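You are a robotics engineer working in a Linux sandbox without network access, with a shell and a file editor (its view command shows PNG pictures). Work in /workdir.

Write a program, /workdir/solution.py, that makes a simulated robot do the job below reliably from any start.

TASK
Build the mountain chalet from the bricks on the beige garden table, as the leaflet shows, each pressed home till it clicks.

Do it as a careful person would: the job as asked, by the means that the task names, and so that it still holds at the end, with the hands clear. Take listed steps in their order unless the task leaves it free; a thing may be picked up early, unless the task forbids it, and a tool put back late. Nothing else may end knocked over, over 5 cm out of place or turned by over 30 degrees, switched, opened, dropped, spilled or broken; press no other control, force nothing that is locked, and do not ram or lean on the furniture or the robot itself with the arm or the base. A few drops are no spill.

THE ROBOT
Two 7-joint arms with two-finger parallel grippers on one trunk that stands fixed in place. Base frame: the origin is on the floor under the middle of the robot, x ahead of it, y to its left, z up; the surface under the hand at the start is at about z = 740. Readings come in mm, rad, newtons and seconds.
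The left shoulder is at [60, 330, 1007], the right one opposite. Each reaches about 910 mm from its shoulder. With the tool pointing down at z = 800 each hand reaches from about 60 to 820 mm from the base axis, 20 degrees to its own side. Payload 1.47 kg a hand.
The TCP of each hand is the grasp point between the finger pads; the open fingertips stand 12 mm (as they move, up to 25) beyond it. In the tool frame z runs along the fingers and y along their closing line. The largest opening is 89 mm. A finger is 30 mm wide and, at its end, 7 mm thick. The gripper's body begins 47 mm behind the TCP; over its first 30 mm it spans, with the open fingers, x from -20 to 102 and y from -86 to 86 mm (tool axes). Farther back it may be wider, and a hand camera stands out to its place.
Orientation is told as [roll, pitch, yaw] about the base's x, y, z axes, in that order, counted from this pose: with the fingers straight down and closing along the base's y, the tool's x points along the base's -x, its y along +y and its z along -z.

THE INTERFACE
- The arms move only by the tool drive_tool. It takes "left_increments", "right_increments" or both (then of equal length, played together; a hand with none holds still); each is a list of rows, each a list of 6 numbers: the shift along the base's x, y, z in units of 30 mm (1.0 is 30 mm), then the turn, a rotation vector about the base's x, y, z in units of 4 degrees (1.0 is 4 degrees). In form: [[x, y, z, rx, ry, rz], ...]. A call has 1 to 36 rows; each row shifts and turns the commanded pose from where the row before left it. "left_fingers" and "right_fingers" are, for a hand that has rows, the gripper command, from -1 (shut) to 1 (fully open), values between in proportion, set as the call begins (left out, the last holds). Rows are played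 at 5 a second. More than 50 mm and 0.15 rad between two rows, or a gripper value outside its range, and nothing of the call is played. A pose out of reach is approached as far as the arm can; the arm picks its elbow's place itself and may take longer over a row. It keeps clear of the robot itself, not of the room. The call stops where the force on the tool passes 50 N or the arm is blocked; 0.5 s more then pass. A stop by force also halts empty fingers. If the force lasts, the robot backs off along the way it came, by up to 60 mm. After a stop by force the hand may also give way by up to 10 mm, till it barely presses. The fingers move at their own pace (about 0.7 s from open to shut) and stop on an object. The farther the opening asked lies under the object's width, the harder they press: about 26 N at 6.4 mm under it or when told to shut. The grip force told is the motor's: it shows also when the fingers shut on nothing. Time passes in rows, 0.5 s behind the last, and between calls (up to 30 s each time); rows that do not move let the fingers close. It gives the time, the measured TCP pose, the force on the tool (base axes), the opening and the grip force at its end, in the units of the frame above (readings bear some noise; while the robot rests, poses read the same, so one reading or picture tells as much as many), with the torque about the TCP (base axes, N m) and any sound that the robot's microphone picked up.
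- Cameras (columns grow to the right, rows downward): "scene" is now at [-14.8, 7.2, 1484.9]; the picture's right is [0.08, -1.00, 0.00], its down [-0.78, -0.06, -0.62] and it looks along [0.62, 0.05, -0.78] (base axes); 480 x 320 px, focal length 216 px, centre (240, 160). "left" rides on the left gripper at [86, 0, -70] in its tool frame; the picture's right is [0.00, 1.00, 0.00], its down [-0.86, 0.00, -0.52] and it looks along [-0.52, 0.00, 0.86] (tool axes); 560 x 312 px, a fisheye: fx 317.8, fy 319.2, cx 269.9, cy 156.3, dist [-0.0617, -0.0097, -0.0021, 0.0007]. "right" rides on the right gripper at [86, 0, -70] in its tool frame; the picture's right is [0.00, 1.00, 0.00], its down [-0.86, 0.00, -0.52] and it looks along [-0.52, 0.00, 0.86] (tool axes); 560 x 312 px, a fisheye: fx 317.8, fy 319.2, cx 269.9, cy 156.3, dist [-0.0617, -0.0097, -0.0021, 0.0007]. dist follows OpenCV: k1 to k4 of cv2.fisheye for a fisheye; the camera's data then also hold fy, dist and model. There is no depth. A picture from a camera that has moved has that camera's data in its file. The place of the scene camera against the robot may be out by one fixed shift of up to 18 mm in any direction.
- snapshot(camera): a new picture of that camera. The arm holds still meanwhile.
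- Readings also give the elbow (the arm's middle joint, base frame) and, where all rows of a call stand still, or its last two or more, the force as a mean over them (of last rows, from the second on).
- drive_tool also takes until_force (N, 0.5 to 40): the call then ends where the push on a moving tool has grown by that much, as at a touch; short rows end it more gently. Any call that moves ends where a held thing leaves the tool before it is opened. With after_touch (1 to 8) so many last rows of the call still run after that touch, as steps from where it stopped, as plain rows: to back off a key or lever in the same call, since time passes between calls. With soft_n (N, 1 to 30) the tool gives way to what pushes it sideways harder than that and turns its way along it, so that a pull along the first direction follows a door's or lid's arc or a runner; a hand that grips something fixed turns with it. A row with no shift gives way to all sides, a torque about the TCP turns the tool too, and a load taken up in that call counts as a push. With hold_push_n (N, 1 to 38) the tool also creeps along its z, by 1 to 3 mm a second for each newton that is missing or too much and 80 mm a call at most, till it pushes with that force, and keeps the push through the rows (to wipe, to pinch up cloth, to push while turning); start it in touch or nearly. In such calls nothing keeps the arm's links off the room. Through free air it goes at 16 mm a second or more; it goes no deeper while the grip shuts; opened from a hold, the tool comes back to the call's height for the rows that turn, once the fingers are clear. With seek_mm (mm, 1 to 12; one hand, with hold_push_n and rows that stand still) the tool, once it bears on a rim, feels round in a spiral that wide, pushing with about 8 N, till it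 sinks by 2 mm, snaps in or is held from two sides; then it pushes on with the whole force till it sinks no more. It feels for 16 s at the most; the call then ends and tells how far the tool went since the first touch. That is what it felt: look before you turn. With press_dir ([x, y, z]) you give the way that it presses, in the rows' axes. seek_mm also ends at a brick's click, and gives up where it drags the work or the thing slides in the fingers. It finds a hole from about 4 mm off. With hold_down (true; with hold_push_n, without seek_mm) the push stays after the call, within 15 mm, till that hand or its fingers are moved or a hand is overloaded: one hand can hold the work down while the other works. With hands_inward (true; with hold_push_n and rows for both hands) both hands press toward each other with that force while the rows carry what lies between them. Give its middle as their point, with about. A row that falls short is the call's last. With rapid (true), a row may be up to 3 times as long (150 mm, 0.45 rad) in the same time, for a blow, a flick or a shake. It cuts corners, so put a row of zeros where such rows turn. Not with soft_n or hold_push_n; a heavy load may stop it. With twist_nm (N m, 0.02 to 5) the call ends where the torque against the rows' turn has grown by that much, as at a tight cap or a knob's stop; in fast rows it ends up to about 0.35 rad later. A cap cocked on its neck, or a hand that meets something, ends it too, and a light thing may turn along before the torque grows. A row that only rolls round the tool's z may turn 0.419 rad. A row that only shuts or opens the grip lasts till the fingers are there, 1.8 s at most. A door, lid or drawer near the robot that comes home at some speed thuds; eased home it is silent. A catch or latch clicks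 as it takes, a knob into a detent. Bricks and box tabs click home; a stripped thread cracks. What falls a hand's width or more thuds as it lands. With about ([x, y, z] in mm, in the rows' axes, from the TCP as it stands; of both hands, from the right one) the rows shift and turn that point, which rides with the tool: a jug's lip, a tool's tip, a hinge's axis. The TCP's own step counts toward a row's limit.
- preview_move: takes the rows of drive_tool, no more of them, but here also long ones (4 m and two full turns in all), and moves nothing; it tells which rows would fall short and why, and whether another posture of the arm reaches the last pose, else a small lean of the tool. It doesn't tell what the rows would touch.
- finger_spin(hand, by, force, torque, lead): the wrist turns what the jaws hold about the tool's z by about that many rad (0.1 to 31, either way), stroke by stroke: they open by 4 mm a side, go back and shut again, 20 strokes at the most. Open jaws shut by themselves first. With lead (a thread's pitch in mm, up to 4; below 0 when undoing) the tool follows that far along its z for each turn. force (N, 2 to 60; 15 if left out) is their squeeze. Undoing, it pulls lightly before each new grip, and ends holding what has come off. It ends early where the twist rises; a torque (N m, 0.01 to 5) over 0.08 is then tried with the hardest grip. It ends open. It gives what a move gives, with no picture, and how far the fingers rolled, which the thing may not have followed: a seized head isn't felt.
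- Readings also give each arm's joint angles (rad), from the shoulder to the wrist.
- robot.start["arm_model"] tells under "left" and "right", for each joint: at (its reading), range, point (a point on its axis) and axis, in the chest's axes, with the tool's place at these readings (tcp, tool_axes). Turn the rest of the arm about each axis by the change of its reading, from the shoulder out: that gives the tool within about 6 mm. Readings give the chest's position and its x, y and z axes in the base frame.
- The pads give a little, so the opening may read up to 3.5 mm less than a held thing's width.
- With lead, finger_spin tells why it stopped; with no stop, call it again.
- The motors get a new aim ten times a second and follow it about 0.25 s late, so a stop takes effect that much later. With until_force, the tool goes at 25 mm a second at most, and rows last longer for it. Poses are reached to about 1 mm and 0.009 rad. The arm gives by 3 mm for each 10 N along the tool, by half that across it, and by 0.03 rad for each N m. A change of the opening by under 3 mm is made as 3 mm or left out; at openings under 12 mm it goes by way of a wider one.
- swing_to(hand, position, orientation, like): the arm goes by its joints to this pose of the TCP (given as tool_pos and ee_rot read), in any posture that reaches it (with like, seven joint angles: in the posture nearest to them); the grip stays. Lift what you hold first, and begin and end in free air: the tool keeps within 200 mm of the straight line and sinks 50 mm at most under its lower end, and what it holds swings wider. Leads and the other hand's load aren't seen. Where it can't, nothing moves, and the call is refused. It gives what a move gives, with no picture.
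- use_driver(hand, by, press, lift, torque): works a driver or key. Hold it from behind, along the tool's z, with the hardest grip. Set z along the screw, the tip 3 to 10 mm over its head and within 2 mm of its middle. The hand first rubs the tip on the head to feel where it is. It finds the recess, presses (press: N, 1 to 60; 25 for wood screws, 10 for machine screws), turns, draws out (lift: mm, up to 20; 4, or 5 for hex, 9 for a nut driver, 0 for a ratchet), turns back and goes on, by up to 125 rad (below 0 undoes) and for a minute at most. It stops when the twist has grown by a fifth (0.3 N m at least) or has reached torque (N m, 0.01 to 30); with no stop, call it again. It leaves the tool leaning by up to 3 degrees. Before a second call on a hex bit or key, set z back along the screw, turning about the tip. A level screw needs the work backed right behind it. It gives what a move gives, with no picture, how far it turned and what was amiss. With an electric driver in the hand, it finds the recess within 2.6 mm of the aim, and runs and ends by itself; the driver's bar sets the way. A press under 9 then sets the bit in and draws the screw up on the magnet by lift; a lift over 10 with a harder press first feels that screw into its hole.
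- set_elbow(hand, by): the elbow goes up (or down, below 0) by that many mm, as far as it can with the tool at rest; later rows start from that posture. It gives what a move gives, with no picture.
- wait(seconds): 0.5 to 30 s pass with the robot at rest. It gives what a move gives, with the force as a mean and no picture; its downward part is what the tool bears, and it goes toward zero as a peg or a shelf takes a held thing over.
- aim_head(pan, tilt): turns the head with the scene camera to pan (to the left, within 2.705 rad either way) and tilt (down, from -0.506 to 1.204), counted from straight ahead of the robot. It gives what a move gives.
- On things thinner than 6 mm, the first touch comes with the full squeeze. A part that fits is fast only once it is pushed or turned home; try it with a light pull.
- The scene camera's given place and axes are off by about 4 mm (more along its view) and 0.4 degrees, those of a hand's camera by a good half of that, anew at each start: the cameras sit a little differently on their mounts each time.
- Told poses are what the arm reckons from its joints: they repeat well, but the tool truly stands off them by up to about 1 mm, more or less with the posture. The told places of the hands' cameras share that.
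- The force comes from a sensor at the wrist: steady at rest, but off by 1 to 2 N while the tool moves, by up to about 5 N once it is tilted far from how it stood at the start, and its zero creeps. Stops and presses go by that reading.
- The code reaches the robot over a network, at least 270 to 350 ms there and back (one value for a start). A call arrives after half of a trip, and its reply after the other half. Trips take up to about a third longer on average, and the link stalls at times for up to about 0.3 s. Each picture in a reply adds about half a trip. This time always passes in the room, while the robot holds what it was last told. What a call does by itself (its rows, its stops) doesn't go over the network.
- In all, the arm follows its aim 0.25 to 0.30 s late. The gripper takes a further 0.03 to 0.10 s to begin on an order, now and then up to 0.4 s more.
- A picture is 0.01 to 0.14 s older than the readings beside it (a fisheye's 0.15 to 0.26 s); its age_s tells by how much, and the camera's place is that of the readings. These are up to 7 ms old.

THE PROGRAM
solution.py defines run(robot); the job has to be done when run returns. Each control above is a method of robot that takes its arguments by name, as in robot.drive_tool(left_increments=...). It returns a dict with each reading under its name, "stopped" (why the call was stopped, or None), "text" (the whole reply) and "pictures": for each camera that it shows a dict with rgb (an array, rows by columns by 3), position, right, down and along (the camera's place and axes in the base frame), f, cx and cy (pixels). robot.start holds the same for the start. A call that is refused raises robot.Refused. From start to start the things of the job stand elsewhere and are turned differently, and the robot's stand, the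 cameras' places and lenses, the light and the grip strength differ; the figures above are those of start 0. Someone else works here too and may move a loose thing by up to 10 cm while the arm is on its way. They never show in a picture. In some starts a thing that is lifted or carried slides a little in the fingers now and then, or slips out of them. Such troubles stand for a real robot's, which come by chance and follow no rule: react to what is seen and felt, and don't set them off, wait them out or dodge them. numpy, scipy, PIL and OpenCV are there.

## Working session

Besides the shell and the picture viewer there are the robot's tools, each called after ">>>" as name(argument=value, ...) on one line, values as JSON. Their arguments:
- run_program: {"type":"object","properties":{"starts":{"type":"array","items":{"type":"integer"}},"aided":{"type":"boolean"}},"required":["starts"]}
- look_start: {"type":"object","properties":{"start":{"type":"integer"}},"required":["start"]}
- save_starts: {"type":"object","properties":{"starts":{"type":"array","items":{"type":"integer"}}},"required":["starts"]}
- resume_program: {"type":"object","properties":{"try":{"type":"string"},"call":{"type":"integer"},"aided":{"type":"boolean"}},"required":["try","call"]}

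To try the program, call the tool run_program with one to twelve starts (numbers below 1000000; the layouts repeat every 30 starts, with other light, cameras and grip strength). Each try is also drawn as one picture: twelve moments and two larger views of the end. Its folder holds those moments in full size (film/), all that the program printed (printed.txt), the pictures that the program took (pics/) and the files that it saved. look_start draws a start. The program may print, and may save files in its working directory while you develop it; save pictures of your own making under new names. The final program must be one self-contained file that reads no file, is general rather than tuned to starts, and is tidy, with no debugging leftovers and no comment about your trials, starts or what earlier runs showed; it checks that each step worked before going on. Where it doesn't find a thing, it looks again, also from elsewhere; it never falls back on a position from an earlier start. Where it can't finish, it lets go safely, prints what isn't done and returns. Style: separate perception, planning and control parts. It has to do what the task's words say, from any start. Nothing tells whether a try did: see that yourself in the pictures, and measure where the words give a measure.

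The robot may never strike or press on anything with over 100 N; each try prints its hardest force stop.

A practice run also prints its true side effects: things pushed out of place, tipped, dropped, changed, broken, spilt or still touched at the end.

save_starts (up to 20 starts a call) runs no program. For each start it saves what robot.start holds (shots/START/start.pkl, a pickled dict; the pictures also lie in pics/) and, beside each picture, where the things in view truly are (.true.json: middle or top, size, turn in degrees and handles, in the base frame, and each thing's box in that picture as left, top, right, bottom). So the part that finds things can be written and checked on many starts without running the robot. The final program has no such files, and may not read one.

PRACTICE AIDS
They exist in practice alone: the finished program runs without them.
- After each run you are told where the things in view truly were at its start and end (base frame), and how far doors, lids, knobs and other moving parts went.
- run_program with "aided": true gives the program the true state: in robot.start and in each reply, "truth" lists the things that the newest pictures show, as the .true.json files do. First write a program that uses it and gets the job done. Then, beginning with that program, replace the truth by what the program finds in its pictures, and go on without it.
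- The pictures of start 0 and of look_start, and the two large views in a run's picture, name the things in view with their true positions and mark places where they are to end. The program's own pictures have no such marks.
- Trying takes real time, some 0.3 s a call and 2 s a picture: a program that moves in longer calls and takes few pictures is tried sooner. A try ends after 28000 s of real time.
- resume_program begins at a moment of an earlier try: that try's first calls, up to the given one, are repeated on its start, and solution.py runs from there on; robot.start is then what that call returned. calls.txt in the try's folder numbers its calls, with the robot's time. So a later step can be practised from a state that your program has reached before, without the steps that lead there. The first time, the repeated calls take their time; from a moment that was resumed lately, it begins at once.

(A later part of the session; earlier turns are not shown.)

```bash
cd /workdir && ls -la src dev && wc -l src/*.py && cat src/a_head.py
```

```text
dev:
total 54452
drwxr-xr-x 2 agent agent     4096 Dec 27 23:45 .
drwxr-xr-x 9 agent agent     4096 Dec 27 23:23 ..
-rw-r--r-- 1 agent agent    35972 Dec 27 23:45 _all.py
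-rw-r--r-- 1 agent agent      802 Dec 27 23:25 calib.pkl
-rw-r--r-- 1 agent agent     1183 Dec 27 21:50 cam.py
-rw-r--r-- 1 agent agent     3963 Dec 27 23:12 collect.py
-rw-r--r-- 1 agent agent     3404 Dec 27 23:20 colstat.py
-rw-r--r-- 1 agent agent     2396 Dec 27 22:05 explore_lib.py
-rw-r--r-- 1 agent agent      823 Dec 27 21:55 kin.py
-rw-r--r-- 1 agent agent      801 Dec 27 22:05 mont.py
-rw-r--r-- 1 agent agent      365 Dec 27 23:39 o1.txt
-rw-r--r-- 1 agent agent      314 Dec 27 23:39 o2.txt
-rw-r--r-- 1 agent agent 28140554 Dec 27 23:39 rows31.pkl
-rw-r--r-- 1 agent agent 27464178 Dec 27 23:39 rows37.pkl
-rw-r--r-- 1 agent agent      417 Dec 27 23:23 t1.py
-rw-r--r-- 1 agent agent      760 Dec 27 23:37 t10.py
-rw-r--r-- 1 agent agent     1927 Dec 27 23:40 t11.py
-rw-r--r-- 1 agent agent      778 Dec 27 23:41 t12.py
-rw-r--r-- 1 agent agent     1971 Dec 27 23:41 t13.py
-rw-r--r-- 1 agent agent      960 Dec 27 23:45 t14.py
-rw-r--r-- 1 agent agent      655 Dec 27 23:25 t2.py
-rw-r--r-- 1 agent agent     1216 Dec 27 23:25 t3.py
-rw-r--r-- 1 agent agent      840 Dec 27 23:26 t4.py
-rw-r--r-- 1 agent agent      237 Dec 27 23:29 t5.py
-rw-r--r-- 1 agent agent      868 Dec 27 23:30 t6.py
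-rw-r--r-- 1 agent agent     1812 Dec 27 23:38 t7.py
-rw-r--r-- 1 agent agent      528 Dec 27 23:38 t7b.py
-rw-r--r-- 1 agent agent      858 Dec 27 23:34 t8.py
-rw-r--r-- 1 agent agent     1935 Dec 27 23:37 t9.py
-rw-r--r-- 1 agent agent     2113 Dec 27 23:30 util.py

src:
total 76
drwxr-xr-x 2 agent agent  4096 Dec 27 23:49 .
drwxr-xr-x 9 agent agent  4096 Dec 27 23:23 ..
-rw-r--r-- 1 agent agent  9647 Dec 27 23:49 a_head.py
-rw-r--r-- 1 agent agent  7687 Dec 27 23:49 b_camera.py
-rw-r--r-- 1 agent agent  6049 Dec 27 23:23 c_fit.py
-rw-r--r-- 1 agent agent 17291 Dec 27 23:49 d_find.py
-rw-r--r-- 1 agent agent 17826 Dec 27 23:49 e_plan.py
  251 src/a_head.py
  154 src/b_camera.py
  112 src/c_fit.py
  366 src/d_find.py
  360 src/e_plan.py
 1243 total
"""Build the mountain chalet of the leaflet from the loose bricks on the garden table.

Lengths are in mm, angles in degrees and forces in N, all in the robot's base frame.
The parts are: the model, perception, planning, control, and the job that ties them together.
"""
import itertools
from dataclasses import dataclass, field

import cv2
import numpy as np
from scipy import ndimage
from scipy.optimize import least_squares
from scipy.spatial.transform import Rotation

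# ---------------------------------------------------------------------------------------------
# Model: frames, bricks, the chalet and the hand
# ---------------------------------------------------------------------------------------------

TABLE_Z = 740.0
PITCH = 16.0
COURSE = 19.2
PLATE_HEIGHT = 6.4
STUD_HEIGHT = 4.1
STUD_RADIUS = 4.7
HOLE_RADIUS = 2.8
SLOPE_LIP = 6.7
PLAY = 0.2
UP = np.array([0.0, 0.0, 1.0])
FINGERS_DOWN = np.diag([-1.0, 1.0, -1.0])


def wrap(angle, period=360.0):
    return (angle + period / 2) % period - period / 2


def unit(vector):
    return vector / np.maximum(np.linalg.norm(vector, axis=-1, keepdims=True), 1e-9)


def direction(angle):
    return np.array([np.cos(np.radians(angle)), np.sin(np.radians(angle)), 0.0])


def bearing(vector):
    return float(np.degrees(np.arctan2(vector[1], vector[0])))


def flat_distance(a, b):
    return float(np.hypot(a[0] - b[0], a[1] - b[1]))


def turn(x=0.0, y=0.0, z=0.0):
    """The rotation matrix of a rotation vector."""
    return cv2.Rodrigues(np.radians([float(x), float(y), float(z)]))[0]


@dataclass(frozen=True, eq=False)
class Pose:
    """A frame, given by its origin and its axes (the columns of a rotation matrix)."""
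    origin: np.ndarray
    axes: np.ndarray

    @staticmethod
    def flat(x, y, z, yaw=0.0):
        return Pose(np.array([x, y, z], float), turn(z=yaw))

    def __matmul__(self, other):
        return Pose(self.outward(other.origin), self.axes @ other.axes)

    def inverse(self):
        return Pose(-self.origin @ self.axes, self.axes.T)

    def outward(self, points):
        return np.asarray(points, float) @ self.axes.T + self.origin

    def inward(self, points):
        return (np.asarray(points, float) - self.origin) @ self.axes

    def shifted(self, shift):
        return Pose(self.origin + shift, self.axes)

    def nudged(self, change):
        """Shifted by change[:3] and turned about its origin by change[3:], in the outer axes."""
        return Pose(self.origin + change[:3], turn(*change[3:]) @ self.axes)

    @property
    def yaw(self):
        return bearing(self.axes[:, 0])

    @property
    def rotation(self):
        return Rotation.from_matrix(self.axes).as_rotvec(degrees=True)

    @property
    def tilt(self):
        return float(np.degrees(np.arccos(np.clip(self.axes[2, 2], -1, 1))))


HERE = Pose.flat(0, 0, 0)


class Shape:
    """A convex body: an outline in x and z drawn out along y, perhaps with hollow studs on top.

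    Its edges are cut into strokes of a few points each, which the pictures are searched for.
    """
    STROKE = np.linspace(-0.4, 0.4, 5)

    def __init__(self, outline, half_length, studs=(), stroke_length=8.0):
        outline = np.array(outline, float)
        self.height = outline[:, 1].max()
        self.studs = np.array([(x, y, self.height) for x, y in studs]).reshape(-1, 3)
        near, far = (np.insert(outline, 1, y, axis=1) for y in (-half_length, half_length))
        self.corners = np.vstack([near, far])
        after = np.roll(np.arange(len(outline)), -1)
        self.normals = np.vstack([unit(np.cross(near[after] - near, [0, 1, 0])), [0, -1, 0], [0, 1, 0]])
        self.offsets = (self.corners @ self.normals.T).max(0)
        edges = [*zip(near, far), *zip(near, near[after]), *zip(far, far[after])]
        self._cut_strokes(edges, stroke_length)
        self._sample_faces(stroke_length / 2)
        self.hull = np.vstack([self.corners, self.strokes[self.polarity < 0, 2]])
        wire = np.vstack([self.corners, self.strokes[self.polarity == 0, 2]])
        self.skin = np.vstack([self.hull, wire, self.faces])
        self.wire = wire - 1.5 * (wire @ self.normals.T > self.offsets - 1e-6) @ self.normals

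    def _cut_strokes(self, edges, stroke_length):
        strokes, polarity = [], []
        for start, end in edges:
            count = max(1, round(np.linalg.norm(end - start) / stroke_length))
            for index in range(count):
                strokes.append(start + np.outer((index + 0.5 + self.STROKE) / count, end - start))
                polarity.append(0)
        for stud, (radius, sign), arc in itertools.product(
                self.studs, ((HOLE_RADIUS, 1), (STUD_RADIUS, -1)), range(6)):
            circle = np.array([direction(60 * (arc + part)) for part in self.STROKE])
            strokes.append(stud + STUD_HEIGHT * UP + radius * circle)
            polarity.append(sign)
        self.strokes = np.array(strokes)
        self.polarity = np.array(polarity)

    def _sample_faces(self, spacing):
        samples = []
        for normal, offset in zip(self.normals, self.offsets):
            corners = self.corners[abs(self.corners @ normal - offset) < 1e-6]
            first = unit(np.cross(normal, UP if abs(normal[1]) > 0.5 else [0, 1, 0]))
            second = np.cross(normal, first)
            spans = [np.linspace(low, high, 2 * max(1, round((high - low) / spacing)) + 1)[1::2]
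                     for low, high in ((min(corners @ axis), max(corners @ axis))
                                       for axis in (first, second))]
            grid = np.array([offset * normal + a * first + b * second
                             for a, b in itertools.product(*spans)])
            samples.append(grid[self.distance(grid) < 1e-6])
        self.faces = np.vstack(samples)

    def distance(self, points):
        """How far the points lie outside of the body, at least; negative inside."""
        return (points @ self.normals.T - self.offsets).max(-1)

    def hides(self, eye, points):
        """Which of the points the body or its studs hide from the eye."""
        rays = eye - points
        room = self.offsets - 0.25 - points @ self.normals.T
        rate = rays @ self.normals.T
        crossing = room / np.where(abs(rate) < 1e-9, 1e-9, rate)
        enter = np.where(rate < 0, crossing, 0).max(1)
        leave = np.where(rate >= 0, crossing, 1).min(1)
        hidden = enter < leave
        if len(self.studs) and eye[2] > self.height + STUD_HEIGHT:
            lower = np.flatnonzero(~hidden & (points[:, 2] < self.height + 0.5))
            for level in (0.3 * STUD_HEIGHT, STUD_HEIGHT):
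                along = (self.height + level - points[lower, 2]) / rays[lower, 2]
                passing = points[lower, :2] + along[:, None] * rays[lower, :2]
                gaps = np.linalg.norm(passing[:, None] - self.studs[:, :2], axis=-1)
                hidden[lower[gaps.min(1, initial=np.inf) < STUD_RADIUS]] = True
        return hidden


def studded(columns, rows, height, sloped=False):
    """A brick with its origin under its middle; a sloped one falls toward +x."""
    a = columns * PITCH / 2 - PLAY
    top = [(a, SLOPE_LIP), (0, height)] if sloped else [(a, height)]
    xs, ys = ((np.arange(n) - (n - 1) / 2) * PITCH for n in (columns, rows))
    studs = [(x, y) for x in xs for y in ys if x < 0 or not sloped]
    return Shape([(-a, 0), (-a, height), *top[::-1], (a, 0)], rows * PITCH / 2 - PLAY, studs)


@dataclass(frozen=True, eq=False)
class Kind:
    name: str
    colour: str
    shape: Shape
    symmetry: float


BRICK = studded(2, 3, COURSE)
GREY, BROWN, WHITE, BLUE, YELLOW = (Kind(f"{colour} brick", colour, BRICK, 180)
                                    for colour in ("grey", "brown", "white", "blue", "yellow"))
SLOPE = Kind("red sloped brick", "red", studded(2, 3, COURSE, sloped=True), 360)
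CHIMNEY = Kind("small grey brick", "grey", studded(2, 2, COURSE), 90)
PLATE = Kind("green base plate", "green", studded(8, 6, PLATE_HEIGHT), 180)
LEAFLET = Kind("leaflet", "white", Shape([(0, 0), (158, 285), (316, 0)], 210, stroke_length=24), 360)
LOOSE_KINDS = (GREY, BROWN, WHITE, BLUE, YELLOW, SLOPE, CHIMNEY)


@dataclass(frozen=True, eq=False)
class Part:
    """A brick of some kind at some pose."""
    kind: Kind
    pose: Pose

    @property
    def upright(self):
        return self.pose.tilt < 5

    def within(self, frame):
        return Part(self.kind, frame @ self.pose)

    @property
    def middle(self):
        return self.pose.outward(self.kind.shape.height / 2 * UP)

    @property
    def hull(self):
        return self.pose.outward(self.kind.shape.hull)


def seat(kind, course, column, row=0.5):
    """A brick's place on the plate; column and row count studs from the plate's middle."""
    yaw = 180 if kind is SLOPE and column < 0 else 0
    return Part(kind, Pose.flat(column * PITCH, row * PITCH, PLATE_HEIGHT + course * COURSE, yaw))


# Steps 2 to 8 of the leaflet. Within a step the middle goes first, so that no brick has to be
# fitted between two others.
CHALET = (
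    seat(BROWN, 0, 0), seat(GREY, 0, -2), seat(GREY, 0, 2),
    seat(BLUE, 1, 0), seat(WHITE, 1, -2), seat(WHITE, 1, 2),
    seat(BROWN, 2, -1), seat(BROWN, 2, 1),
    seat(SLOPE, 2, -3), seat(SLOPE, 2, 3),
    seat(YELLOW, 3, 0), seat(SLOPE, 3, -2), seat(SLOPE, 3, 2),
    seat(SLOPE, 4, -1), seat(SLOPE, 4, 1),
    seat(CHIMNEY, 5, 0, row=1),
)
BARE_PLATE = Part(PLATE, HERE)


def fingertip_reach(opening):
    """How far the fingertips stand beyond the TCP at an opening."""
    return float(np.interp(opening, (0, 30, 48, 64, 76, 89), (24.7, 25.0, 23.7, 20.8, 17.5, 12.6)))
```

```bash
cd /workdir && cat src/b_camera.py src/c_fit.py
```

```text
# ---------------------------------------------------------------------------------------------
# Perception
# ---------------------------------------------------------------------------------------------


def camera_pose(picture):
    axes = np.array([picture["right"], picture["down"], picture["along"]], float).T
    return Pose(np.array(picture["position"], float), Rotation.from_matrix(axes).as_matrix())


class Lens:
    """Maps between pixels and directions in the camera's own frame."""

    def __init__(self, picture):
        self.focal = np.array([picture["f"], picture.get("fy", picture["f"])])
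        self.centre = np.array([picture["cx"], picture["cy"]])
        self.fisheye = picture.get("dist")
        rows, columns = picture["rgb"].shape[:2]
        self.rays = self._rays(np.dstack(np.meshgrid(np.arange(columns), np.arange(rows))))

    def _spread(self, angle):
        return 1 + angle ** 2 * np.polyval(self.fisheye[::-1], angle ** 2)

    def _rays(self, pixels):
        plane = (pixels - self.centre) / self.focal
        if self.fisheye is None:
            return unit(np.dstack([plane, np.ones(plane.shape[:2])]))
        angle = radius = np.linalg.norm(plane, axis=-1)
        for _ in range(10):
            angle = radius / self._spread(angle)
        return np.dstack([unit(plane) * np.sin(angle)[..., None], np.cos(angle)])

    def project(self, points):
        if self.fisheye is None:
            return self.centre + self.focal * points[..., :2] / np.maximum(points[..., 2:], 1.0)
        radius = np.maximum(np.hypot(points[..., 0], points[..., 1]), 1e-9)
        angle = np.minimum(np.arctan2(radius, points[..., 2]), 1.5)
        scale = angle * self._spread(angle) / radius
        return self.centre + self.focal * points[..., :2] * scale[..., None]


def finger_outlines(opening):
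    """Convex pieces, in the tool frame, that cover what the hand's camera sees of its fingers."""
    tip, pad = fingertip_reach(opening), opening / 2
    sections = (((tip, 10, pad, pad + 7), (tip - 18, 16, pad, pad + 8)),
                ((tip - 16, 16, pad, pad + 12), (tip - 38, 16, pad, pad + 13)),
                ((tip - 32, 17, pad + 3, pad + 20), (tip - 55, 17, pad - 3, pad + 42)))
    return [np.array([(sign * x, side * y, z) for z, x, *ys in piece for y in ys for sign in (-1, 1)])
            for piece in sections for side in (-1, 1)]


COLOURS = ("table", "grey", "brown", "red", "yellow", "green", "blue", "other")
LABEL = {name: index for index, name in enumerate(COLOURS)}


def label_colours(redness, blueness, lightness):
    """Names each pixel's colour from the logarithms of its ratios to the table's colour."""
    neutral = (blueness > 0.09) & (redness < 0.25 * blueness - 0.06) & (redness > -0.3)
    rules = (
        ("green", (redness + 0.5 * blueness < -0.3) & (blueness < 0.15)),
        ("blue", blueness > 0.42),
        ("yellow", (blueness < -0.3) & (redness > 0.08)),
        ("red", (redness > 0.52) | ((redness + blueness > 0.3) & (redness > 0.1) & (lightness > -0.7))),
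        ("brown", (lightness < -0.6) & (redness > 0.03) & (redness + 0.4 * blueness > 0.1)),
        ("grey", neutral),
        ("table", (abs(redness) < 0.14) & (abs(blueness) < 0.16)),
    )
    return np.select([rule for _, rule in rules], [LABEL[name] for name, _ in rules], LABEL["other"])


class View:
    """One picture with its camera, its colours named, and the fingers masked out."""

    def __init__(self, picture, lens, camera, tool=None, opening=0.0, table_colour=None):
        self.lens, self.camera, self.tool, self.opening = lens, camera, tool, opening
        self.rgb = cv2.GaussianBlur(picture["rgb"].astype(np.float32), (0, 0), 0.7)
        self.size = np.array(self.rgb.shape[1::-1])
        self.fingers = np.zeros(self.rgb.shape[:2], bool)
        if tool is not None:
            for piece in finger_outlines(opening):
                self.fingers |= self.fill(tool.outward(piece))
        self.table_colour = self._table_colour(table_colour)
        ratios = np.log((self.rgb + 8) / (self.table_colour + 8))
        red, green, blue = np.moveaxis(ratios, -1, 0)
        lightness = (red + green + blue) / 3
        self.labels = label_colours(red - green, blue - green, lightness)
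        self.bareness = self.coloured("table") * np.clip((lightness + 0.75) / 0.4, 0, 1)
        self.whiteness = lightness + 2 * (red - blue)

    def _table_colour(self, expected):
        """The commonest warm hue where the table lies, or the commonest near the one expected."""
        ground = self.on_plane(TABLE_Z)[::3, ::3]
        pixels = self.rgb[::3, ::3]
        hues = np.log((pixels[..., ::2] + 8) / (pixels[..., 1:2] + 8))
        usable = ~self.fingers[::3, ::3] & (pixels[..., 1] > 40)
        if expected is None:
            usable &= (abs(ground[..., 0] - 620) < 130) & (abs(ground[..., 1]) < 480)
        else:
            usable &= np.linalg.norm(hues - np.log((expected[::2] + 8) / (expected[1] + 8)), axis=-1) < 0.09
        if usable.sum() < 200:
            return np.median(pixels.reshape(-1, 3), axis=0) if expected is None else expected
        hues, pixels = hues[usable], pixels[usable]
        common = np.median(hues, axis=0)
        for width in (0.12, 0.06, 0.04):
            gaps = np.linalg.norm(hues - common, axis=-1)
            alike = gaps <= max(width, np.percentile(gaps, 10))
            common = hues[alike].mean(0)
        return np.median(pixels[alike], axis=0)

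    def coloured(self, colour):
        """The pixels of a colour. White and grey count as one: only whole bricks tell them apart."""
        return self.labels == LABEL["grey" if colour == "white" else colour]

    def evidence(self, mask, usable):
        """For a brick in this mask: 1 on it, -1 on the table or plate, 0 where it may be hidden."""
        return np.where(mask, 1.0, -self.bareness - self.coloured("green")) * usable

    def project(self, points):
        return self.lens.project(self.camera.inward(points))

    def on_plane(self, height, where=slice(None)):
        """Where the rays of the pixels meet a level plane."""
        rays = self.lens.rays[where] @ self.camera.axes.T
        return self.camera.origin + rays * (height - self.camera.origin[2]) / np.minimum(rays[..., 2:], -0.02)

    def fill(self, points):
        """The mask of the convex outline of these points."""
        mask = np.zeros(self.rgb.shape[:2], np.uint8)
        outline = cv2.convexHull(np.round(16 * np.clip(self.project(points), -2000, 2000)).astype(np.int32))
        return cv2.fillConvexPoly(mask, outline, 1, shift=4).astype(bool)

    def read(self, image, pixels):
        columns, rows = np.moveaxis(np.clip(np.round(pixels).astype(int), 0, self.size - 1), -1, 0)
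        return image[rows, columns]

    def frames(self, pixels):
        return ((pixels >= 2) & (pixels < self.size - 2)).all(-1)

    def shows(self, pixels):
        return self.frames(pixels) & ~self.read(self.fingers, pixels)

    def unhidden(self, points, parts):
        clear = np.ones(len(points), bool)
        for part in parts:
            clear[clear] = ~part.kind.shape.hides(part.pose.inward(self.camera.origin),
                                                  part.pose.inward(points[clear]))
        return clear

    def sees(self, points, parts):
        """Which points are in the picture and hidden neither by the fingers nor by the parts."""
        pixels = self.project(points)
        in_tool = self.tool.inward(points)
        between_pads = (abs(in_tool[:, 1]) < self.opening / 2 + 1.5) & (in_tool[:, 2] < 40)
        return (self.shows(pixels) | self.frames(pixels) & between_pads) & self.unhidden(points, parts)
class Track:
    """The edges of a rigid group of parts that one view should show, and where it does show them."""

    def __init__(self, view, parts, pose, blockers=()):
        self.view = view
        strokes = np.vstack([part.pose.outward(part.kind.shape.strokes) for part in parts])
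        polarity = np.concatenate([part.kind.shape.polarity for part in parts])
        scene = [*blockers, *(part.within(pose) for part in parts)]
        placed = pose.outward(strokes)
        seen = view.sees(placed[:, ::2].reshape(-1, 3), scene).reshape(-1, 3).all(1)
        scale = view.lens.focal[0] / np.linalg.norm(placed[:, 2] - view.camera.origin, axis=-1)
        seen &= (polarity >= 0) | (scale > 1.2)
        self.strokes, self.polarity, self.scale = strokes[seen], polarity[seen], scale[seen]
        self.found = self.normals = self.weights = None

    def pixels(self, relative):
        """The strokes' middles in the picture, given the parts' pose in the camera's frame."""
        return self.view.lens.project(relative.outward(self.strokes[:, 2]))

    def contrast(self, relative, offsets):
        """How strongly the colour changes across each stroke, at these offsets in pixels."""
        points = self.view.lens.project(relative.outward(self.strokes))
        along = unit(np.gradient(points, axis=1))
        normals = np.stack([-along[..., 1], along[..., 0]], -1)
        self.normals = normals[:, 2]
        steps = np.concatenate([offsets[:1] - (1.0, 0.5), offsets, offsets[-1:] + (0.5, 1.0)])
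        probes = (points[:, :, None] + normals[:, :, None] * steps[:, None]).astype(np.float32)
        probes = probes.reshape(len(points), -1, 2)
        colours = cv2.remap(self.view.rgb, probes[..., 0], probes[..., 1], cv2.INTER_LINEAR,
                            borderMode=cv2.BORDER_REPLICATE)
        colours = colours.reshape(len(points), -1, len(steps), 3).mean(1)
        change = (colours[:, 3:-1] - colours[:, 1:-3]) / (colours.mean((1, 2), keepdims=True) + 25)
        grey = change.sum(-1) / np.sqrt(3)
        plain = np.sqrt(grey ** 2 + 4 * np.maximum((change ** 2).sum(-1) - grey ** 2, 0))
        return np.where(self.polarity[:, None] == 0, plain, np.maximum(self.polarity[:, None] * grey, 0))

    def search(self, relative, reach):
        """Looks for each stroke's edge up to reach mm to either side."""
        widths = np.clip(reach * self.scale, 1.5, 12.0)
        offsets = np.arange(-np.ceil(widths.max()) - 1, np.ceil(widths.max()) + 1.1, 0.5)
        contrast = self.contrast(relative, offsets)
        before, middle, after = contrast[:, :-2], contrast[:, 1:-1], contrast[:, 2:]
        nearness = np.maximum(1 - 0.7 * (offsets[1:-1] / widths[:, None]) ** 2, 0)
        merit = np.where((middle > before) & (middle >= after), middle * nearness, 0)
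        best = np.arange(len(merit)), merit.argmax(1)
        curve = np.minimum(before[best] - 2 * middle[best] + after[best], -1e-6)
        offset = offsets[1:-1][best[1]] + np.clip(0.25 * (before[best] - after[best]) / curve, -0.25, 0.25)
        self.found = self.pixels(relative) + self.normals * offset[:, None]
        strength = np.where(merit[best] > 0, middle[best], 0)
        self.weights = strength ** 2 / (strength ** 2 + 0.06 ** 2)

    def misses(self, relative):
        return ((self.pixels(relative) - self.found) * self.normals).sum(-1)

    def support(self, relative):
        """The share of the strokes that lie on an edge of the picture."""
        if len(self.strokes) < 8:
            return 0.0
        self.search(relative, 1.0)
        slack = np.maximum(0.45 * self.scale, 0.6)
        return float(np.mean(self.weights * np.exp(-0.5 * (self.misses(relative) / slack) ** 2)))


def adjust(tracks, relatives, spreads, reaches, start=None):
    """Finds the parameters that lay the tracks on their pictures' edges.

    relatives(parameters) gives each track's pose in its camera's frame. The parameters are
    expected within spreads of zero; those with no spread stay as they are.
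    """
    spreads = np.asarray(spreads, float)
    values = np.zeros(len(spreads)) if start is None else np.array(start, float)
    free = np.flatnonzero(spreads > 0)
    used = [index for index, track in enumerate(tracks) if len(track.strokes) >= 8]
    if not used:
        return values

    def misses(parameters):
        poses = relatives(parameters)
        return np.concatenate([tracks[index].misses(poses[index]) for index in used])

    scale = np.concatenate([tracks[index].scale for index in used])
    for reach in reaches:
        poses = relatives(values)
        for index in used:
            tracks[index].search(poses[index], reach)
        weights = np.concatenate([tracks[index].weights for index in used])
        miss = misses(values)
        slopes = np.array([misses(values + 0.05 * step) - miss for step in np.eye(len(values))[free]]).T / 0.05
        slack = np.maximum(0.35 * reach * scale, 0.5)
        change = np.zeros(len(free))
        for _ in range(5):
            trust = 0.5 * weights / (1 + ((miss + slopes @ change) / slack) ** 2) ** 2
            normal = slopes.T @ (slopes * trust[:, None]) + np.diag(spreads[free] ** -2)
            change = -np.linalg.solve(normal, slopes.T @ (trust * miss) + values[free] / spreads[free] ** 2)
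        values[free] += change
    return values


def fit_pose(views, parts, guess, spreads, reaches, blockers=(), start=None):
    """Fits a rigid group of parts to the edges in the views; gives its pose and its support."""
    first = guess if start is None else guess.nudged(start)
    tracks = [Track(view, parts, first, blockers) for view in views]

    def relatives(change):
        return [view.camera.inverse() @ guess.nudged(change) for view in views]

    change = adjust(tracks, relatives, spreads, reaches, start)
    supports = [track.support(relative) for track, relative in zip(tracks, relatives(change))]
    counts = [len(track.strokes) + 1e-6 for track in tracks]
    return guess.nudged(change), float(np.average(supports, weights=counts))
```

```bash
cd /workdir && cat src/d_find.py
```

```text
SURE_SUPPORT = 0.55


def grid(*axes):
    return np.stack(np.meshgrid(*axes, indexing="ij"), -1).reshape(-1, len(axes))


def level_shifts(reach, step):
    steps = np.arange(-reach, reach + 1e-6, step)
    shifts = grid(steps, steps, [0.0])
    return shifts[np.linalg.norm(shifts, axis=1) <= reach + step / 2]


def grown(mask, pixels):
    return ndimage.binary_dilation(mask, iterations=pixels)


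class Table:
    """The table top's outline and the leaflet that stands on it, as the survey shows them."""
    CELL = 5.0
    XS, YS = np.arange(200, 1300, CELL), np.arange(-900, 900, CELL)

    def __init__(self, views):
        cells = grid(self.XS, self.YS, [TABLE_Z])
        bare, pale = np.zeros((2, len(cells)))
        for view in views:
            pixels = view.project(cells)
            seen = view.shows(pixels) / np.linalg.norm(cells - view.camera.origin, axis=1) ** 2
            bare += seen * view.read(view.coloured("table"), pixels)
            pale += seen * view.read(view.coloured("white"), pixels)
        bareness = ((bare - pale) / (bare + pale + 1e-9)).reshape(len(self.XS), -1)
        regions, _ = ndimage.label(ndimage.binary_opening(bareness > 0.3, iterations=3))
        top = regions.ravel() == np.bincount(regions.ravel())[1:].argmax() + 1
        self.outline = cv2.convexHull(cells[top, :2].astype(np.float32))[:, 0]
        self.leaflet = self._find_leaflet(bareness.astype(np.float32))

    def _find_leaflet(self, bareness):
        """The leaflet's foot is a pale strip of its width, with bare table in front and beside."""
        half = LEAFLET.shape.corners[:, 1].max()
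        steps = np.arange(-60, 61) * self.CELL
        best = (-np.inf, None)
        for yaw in range(-40, 41, 2):
            depth, side, _ = abs_y(grid(steps, steps, [0.0]) @ turn(z=yaw)).T
            foot = (depth > 0) & (depth < 45)
            front = (depth < 0) & (depth > -30) & (side < half)
            pattern = 1.0 * front - foot * (side < half) + 2.0 * foot * (side > half) * (side < half + 60)
            scores = cv2.filter2D(bareness, -1, pattern.reshape(len(steps), -1), borderType=cv2.BORDER_CONSTANT)
            row, column = np.unravel_index(scores.argmax(), scores.shape)
            if scores[row, column] > best[0]:
                best = scores[row, column], Pose.flat(self.XS[row], self.YS[column], TABLE_Z, yaw)
        return Part(LEAFLET, best[1])

    def margin(self, points):
        """How far inside of the table's edge the points lie."""
        sides = unit(np.roll(self.outline, -1, axis=0) - self.outline)
        inward = sides[:, ::-1] * (-1, 1)
        return (np.asarray(points)[..., :2] @ inward.T - (self.outline * inward).sum(1)).min(-1)

    def open_top(self, view):
        """The pixels of a view in which things on the table can show."""
        leaflet = view.fill(self.leaflet.pose.outward(LEAFLET.shape.faces[::3]))
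        return (self.margin(view.on_plane(TABLE_Z)) > 5) & ~grown(leaflet, 5) & ~view.fingers


def abs_y(points):
    return np.column_stack([points[:, 0], abs(points[:, 1]), points[:, 2]])


def sweep(view, clouds, centre, shifts, yaws):
    """Scores each yaw and shift of some clouds of points by the evidence that they fall on.

    A cloud is a pair of an evidence picture and of points, counted from the centre.
    """
    origins = view.camera.inward(centre + shifts)[:, None].astype(np.float32)
    scores = np.zeros((len(yaws), len(shifts)))
    for evidence, points in clouds:
        framed = np.pad(evidence[1:-1, 1:-1], 1)
        for row, yaw in enumerate(yaws):
            arms = (points @ turn(z=yaw).T @ view.camera.axes).astype(np.float32)
            scores[row] += view.read(framed, view.lens.project(origins + arms)).sum(1)
    return scores / max(1, sum(len(points) for _, points in clouds))


@dataclass(frozen=True, eq=False)
class Sighting:
    """A loose brick as a picture shows it. Of two sightings, that with less doubt is the better."""
    part: Part
    merit: float
    doubt: float
    view: View = None


def halo(part, size):
    return part.middle + size * (part.hull - part.middle)


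class BrickFinder:
    """Explains the blobs in the usable pixels of a view by loose bricks."""
    WHITE_OVER_TABLE = -0.78

    def __init__(self, view, usable):
        self.view, self.usable = view, usable
        self.mask = None

    def find_all(self):
        ground = self.view.on_plane(TABLE_Z + COURSE / 2)
        scale = self.view.lens.focal[0] / np.linalg.norm(ground - self.view.camera.origin, axis=-1)
        unexplained = self.usable.copy()
        for colour in ("red", "blue", "yellow", "brown", "grey"):
            self.mask = self.view.coloured(colour) & unexplained
            untried = cv2.medianBlur(self.mask.astype(np.uint8), 7)
            while (depth := cv2.distanceTransform(untried, cv2.DIST_L2, 3) / scale).max() > 6:
                seed = ground[np.unravel_index(depth.argmax(), depth.shape)]
                fits = [self._fit(guess) for guess in self._guesses(colour, seed)]
                best = max(fits, key=lambda fit: fit.merit, default=None)
                if best and best.merit > 0.9:
                    yield best
                    unexplained &= ~grown(self.view.fill(best.part.hull), 2)
                    self.mask &= unexplained
                untried &= unexplained & (np.linalg.norm(ground - seed, axis=-1) > 18)

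    def _guesses(self, colour, seed):
        """The likeliest poses, for each kind of this colour, of a brick that covers the seed."""
        spot = np.append(seed[:2], TABLE_Z)
        shifts = level_shifts(21, 3)
        evidence = self.view.evidence(self.mask, self.usable)
        for kind in (kind for kind in LOOSE_KINDS if kind.colour == colour):
            yaws = np.arange(0, kind.symmetry, 15)
            scores = sweep(self.view, [(evidence, kind.shape.wire)], spot, shifts, yaws)
            guesses = [Part(kind, Pose(spot + shifts[row > row.max() - 0.02].mean(0), turn(z=yaw)))
                       for yaw, row in zip(yaws, scores)]
            rating = np.array([self._overlap(guess) for guess in guesses])
            peaks = (rating >= np.roll(rating, 1)) & (rating >= np.roll(rating, -1)) & (rating > 0.45)
            yield from (guesses[index] for index in np.argsort(-rating * peaks)[:min(3, peaks.sum())])

    def _overlap(self, part):
        """How well a brick's outline and its blob agree; gloss may hide some of its colour."""
        inside = np.flatnonzero(self.view.fill(part.hull) & self.usable)
        own = self.mask.flat[inside]
        if own.sum() <= 0.4 * len(inside):
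            return 0.0
        spill = np.count_nonzero(self.view.fill(halo(part, 1.5)) & self.mask) - own.sum()
        return np.where(own, 1.0, 0.6 * (1 - self.view.bareness.flat[inside])).sum() / (len(inside) + spill)

    def _fit(self, guess):
        pose, support = fit_pose([self.view], [Part(guess.kind, HERE)], guess.pose,
                                 (5, 5, 0, 0, 0, 12), (4, 2.5, 1.5, 1))
        part = Part(guess.kind, pose)
        merit = support + self._overlap(part)
        if part.kind is GREY and merit > support and self._whiteness(part) > self.WHITE_OVER_TABLE:
            part = Part(WHITE, pose)
        return Sighting(part, merit, self.doubt(part) / np.clip(merit / 1.4, 0.1, 1) ** 4, self.view)

    def doubt(self, part):
        """The distance of a brick from the camera, made larger if its outline does not all show."""
        pixels = self.view.project(halo(part, 1.4))
        clearness = np.mean(self.view.frames(pixels) & self.view.read(self.usable, pixels))
        return np.linalg.norm(part.middle - self.view.camera.origin) / max(clearness, 0.1) ** 4

    def _whiteness(self, part):
        around = self.view.whiteness[self.view.fill(halo(part, 2.2)) & self.view.coloured("table")]
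        own = self.view.whiteness[self.view.fill(part.hull) & self.mask]
        return np.median(own) - (np.median(around) if len(around) else 0.0)


@dataclass(frozen=True, eq=False)
class SiteFit:
    """A pose of the plate, with how well edges and colours bear it out and how much of it shows."""
    pose: Pose
    support: float
    agreement: float
    shown: float

    @property
    def merit(self):
        return self.support + 2 * self.agreement

    @property
    def likely(self):
        return self.agreement > 0.65 and self.shown > 0.3

    @property
    def exact(self):
        return self.agreement > 0.65 and self.support > SURE_SUPPORT


class SiteFinder:
    """Finds the site in a view: the plate with the bricks that are built on it."""
    SURROUND = np.array([point for point in grid(np.arange(-68, 69, 4), np.arange(-52, 53, 4), [0.0])
                         if abs(point[0]) == 68 or abs(point[1]) == 52])

    def __init__(self, view, parts, usable, blockers=(), height_doubt=1.0):
        self.view, self.parts, self.usable, self.blockers = view, parts, usable, blockers
        self.height_doubt = height_doubt

    def track(self, guess):
        """Finds it near where it was."""
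        fit = self._fit(guess)
        if fit.exact:
            return fit
        return max(fit, self._fit(self._align(guess, 22, 10)), key=lambda found: found.merit)

    def search(self):
        """Finds it anywhere in the picture, from its green; None if there is none."""
        green = ndimage.binary_opening(self.view.coloured("green") & self.usable)
        regions, count = ndimage.label(grown(green, 4))
        if not count:
            return None
        green &= regions == np.bincount(regions.ravel())[1:].argmax() + 1
        spot = np.median(self.view.on_plane(TABLE_Z + PLATE_HEIGHT, green), axis=0)
        guesses = [self._align(self._align(Pose.flat(*spot[:2], TABLE_Z, yaw), 50, 25), 12, 8)
                   for yaw in range(0, 180 if len(self.parts) == 1 else 360, 45)]
        return max(map(self._fit, guesses), key=lambda found: found.merit)

    def rate(self, pose, support=0.0):
        values, shown = [], []
        for evidence, points in self._clouds(pose):
            pixels = self.view.project(points)
            values.append(self.view.read(evidence, pixels))
            shown.append(self.view.frames(pixels) & self.view.read(self.usable, pixels))
        values, shown = np.concatenate(values), np.concatenate(shown)
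        return SiteFit(pose, support, values[shown].sum() / max(shown.sum(), 30), shown.mean())

    def _clouds(self, pose):
        """For each colour, the evidence for it and the points that should show it."""
        view, scene = self.view, [*self.blockers, *(part.within(pose) for part in self.parts)]
        clouds = [(np.where(view.coloured("green"), -3.0, 1.0), pose.outward(self.SURROUND))]
        for colour in sorted({part.kind.colour for part in self.parts}):
            points = np.vstack([(pose @ part.pose).outward(part.kind.shape.faces[::3])
                                for part in self.parts if part.kind.colour == colour])
            clouds.append((np.where(view.coloured(colour), 1.0, -view.bareness), points))
        return [(evidence * self.usable, points[view.unhidden(points, scene)]) for evidence, points in clouds]

    def _align(self, guess, reach, turn_reach):
        """Shifts and turns the guess till its colours fall on those of the picture."""
        clouds = [(evidence, points - guess.origin) for evidence, points in self._clouds(guess)]
        shift, yaw = np.zeros(3), 0.0
        while reach > 2:
            shifts, yaws = shift + level_shifts(reach, reach / 4), yaw + np.linspace(-1, 1, 5) * turn_reach
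            scores = sweep(self.view, clouds, guess.origin, shifts, yaws)
            row, column = np.unravel_index(scores.argmax(), scores.shape)
            shift, yaw = shifts[column], yaws[row]
            reach, turn_reach = reach / 2.5, turn_reach / 2.5
        return guess.nudged(np.array([*shift, 0, 0, yaw]))

    def _fit(self, guess):
        pose = guess
        for reaches in ((4, 3, 2), (1.5, 1, 0.8)):
            level = Pose.flat(*pose.origin[:2], TABLE_Z, pose.yaw)
            start = np.array([0, 0, pose.origin[2] - TABLE_Z, 0, 0, 0])
            pose, support = fit_pose([self.view], self.parts, level, (5, 5, self.height_doubt, 0.4, 0.4, 4),
                                     reaches, self.blockers, start)
        return self.rate(pose, support)


def fit_held(view, kind, expected, blockers=()):
    """Fits the brick between the fingers; gives its pose in the tool's frame and its support.

    The pads fix all but its shift along the tool's x and z and its turn about the tool's y.
    """
    body = [Part(kind, HERE)]
    in_camera = view.camera.inverse() @ view.tool

    def refined(start):
        track = Track(view, body, view.tool @ expected.nudged(start), blockers)
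        change = adjust([track], lambda change: [in_camera @ expected.nudged(change)],
                        (4, 0.4, 3, 0.2, 4, 0.2), (3, 2, 1.2, 0.8), start)
        return expected.nudged(change), track.support(in_camera @ expected.nudged(change))

    def coverage(start):
        wire = (view.tool @ expected.nudged(start)).outward(kind.shape.wire)
        return view.read(own, view.project(wire)).mean()

    sight = unit(expected.origin - view.tool.inward(view.camera.origin))
    fits = [refined(np.array([*depth * sight, 0, 0, 0])) for depth in (0, -3, 3)]
    if max(support for _, support in fits) < SURE_SUPPORT:
        own = view.coloured(kind.colour)
        starts = grid(np.arange(-12, 13, 3), [0], np.arange(-4, 17, 4), [0], np.arange(-36, 37, 9), [0])
        fits += [refined(start) for start in sorted(starts, key=coverage)[-25:]]
    return max(fits, key=lambda found: found[1])


def calibrate_mount(tools, sights, mount, site):
    """Corrects a hand camera's pose on its tool from the site's pose in several of its pictures."""
    def misses(change):
        placed = site.nudged(np.array([*change[6:8], 0, *change[8:]])).inverse()
        errors = [placed @ tool @ mount.nudged(change[:6]) @ sight for tool, sight in zip(tools, sights)]
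        return np.concatenate([change / (2, 2, 3, 0.25, 0.25, 0.25, 10, 10, 0.2, 0.2, 10),
                               *(error.origin / 0.3 for error in errors),
                               *(error.rotation / 0.15 for error in errors)])

    return mount.nudged(least_squares(misses, np.zeros(11)).x[:6])


class World:
    """What is known of the table: the leaflet, the site, what is built, and the loose bricks."""
    TRUSTED_DOUBT = 450

    def __init__(self, table):
        self.table = table
        self.site = None
        self.site_lost = True
        self.built = []
        self.sightings = []

    @property
    def loose(self):
        return [sighting.part for sighting in self.sightings]

    @property
    def structure(self):
        return [part.within(self.site) for part in (BARE_PLATE, *self.built)] if self.site else []

    def sighting_of(self, brick):
        return next(sighting for sighting in self.sightings if sighting.part is brick)

    def forget(self, brick):
        self.sightings = [sighting for sighting in self.sightings if sighting.part is not brick]

    def expect(self, brick):
        self.sightings.append(Sighting(brick, 0.0, self.TRUSTED_DOUBT))

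    def site_finder(self, view, held=None, height_doubt=1.0):
        usable = self.table.open_top(view)
        if held:
            usable &= ~grown(view.fill(held.hull), 3)
        return SiteFinder(view, [BARE_PLATE, *self.built], usable, [held] if held else [], height_doubt)

    def place_site(self, pose):
        """Takes a new pose of the plate. While it is bare, its front stays toward the robot."""
        yaw = pose.yaw if self.built else wrap(pose.yaw + 90, 180) - 90
        self.site, self.site_lost = Pose.flat(*pose.origin[:2], TABLE_Z, yaw), False

    def observe(self, view, held=None):
        finder = self.site_finder(view, held)
        self._update_site(finder)
        usable = finder.usable
        for part in self.structure[1:]:
            usable = usable & ~grown(view.fill(part.hull), 3)
        self._update_bricks(BrickFinder(view, usable))

    def _update_site(self, finder):
        view = finder.view
        green = view.coloured("green") & finder.usable
        if self.site and not self.site_lost:
            check = finder.rate(self.site)
            green &= ~grown(view.fill(self.structure[0].hull), 8)
            self.site_lost = check.shown > 0.4 and check.agreement < 0.35
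        if self.site_lost or ndimage.binary_erosion(green, iterations=2).sum() > 150:
            fit = finder.search()
            if fit and fit.likely:
                self.place_site(fit.pose)

    def _update_bricks(self, finder):
        fresh = [sighting for sighting in finder.find_all() if sighting.doubt < 2500]
        kept = []
        for old in self.sightings:
            rivals = [new for new in fresh if np.linalg.norm(new.part.middle - old.part.middle) < 24]
            if any(new.doubt < max(old.doubt, self.TRUSTED_DOUBT) for new in rivals):
                continue
            if rivals or finder.doubt(old.part) > min(old.doubt + 150, self.TRUSTED_DOUBT):
                kept.append(old)
                fresh = [new for new in fresh if new not in rivals]
        self.sightings = kept + fresh
```

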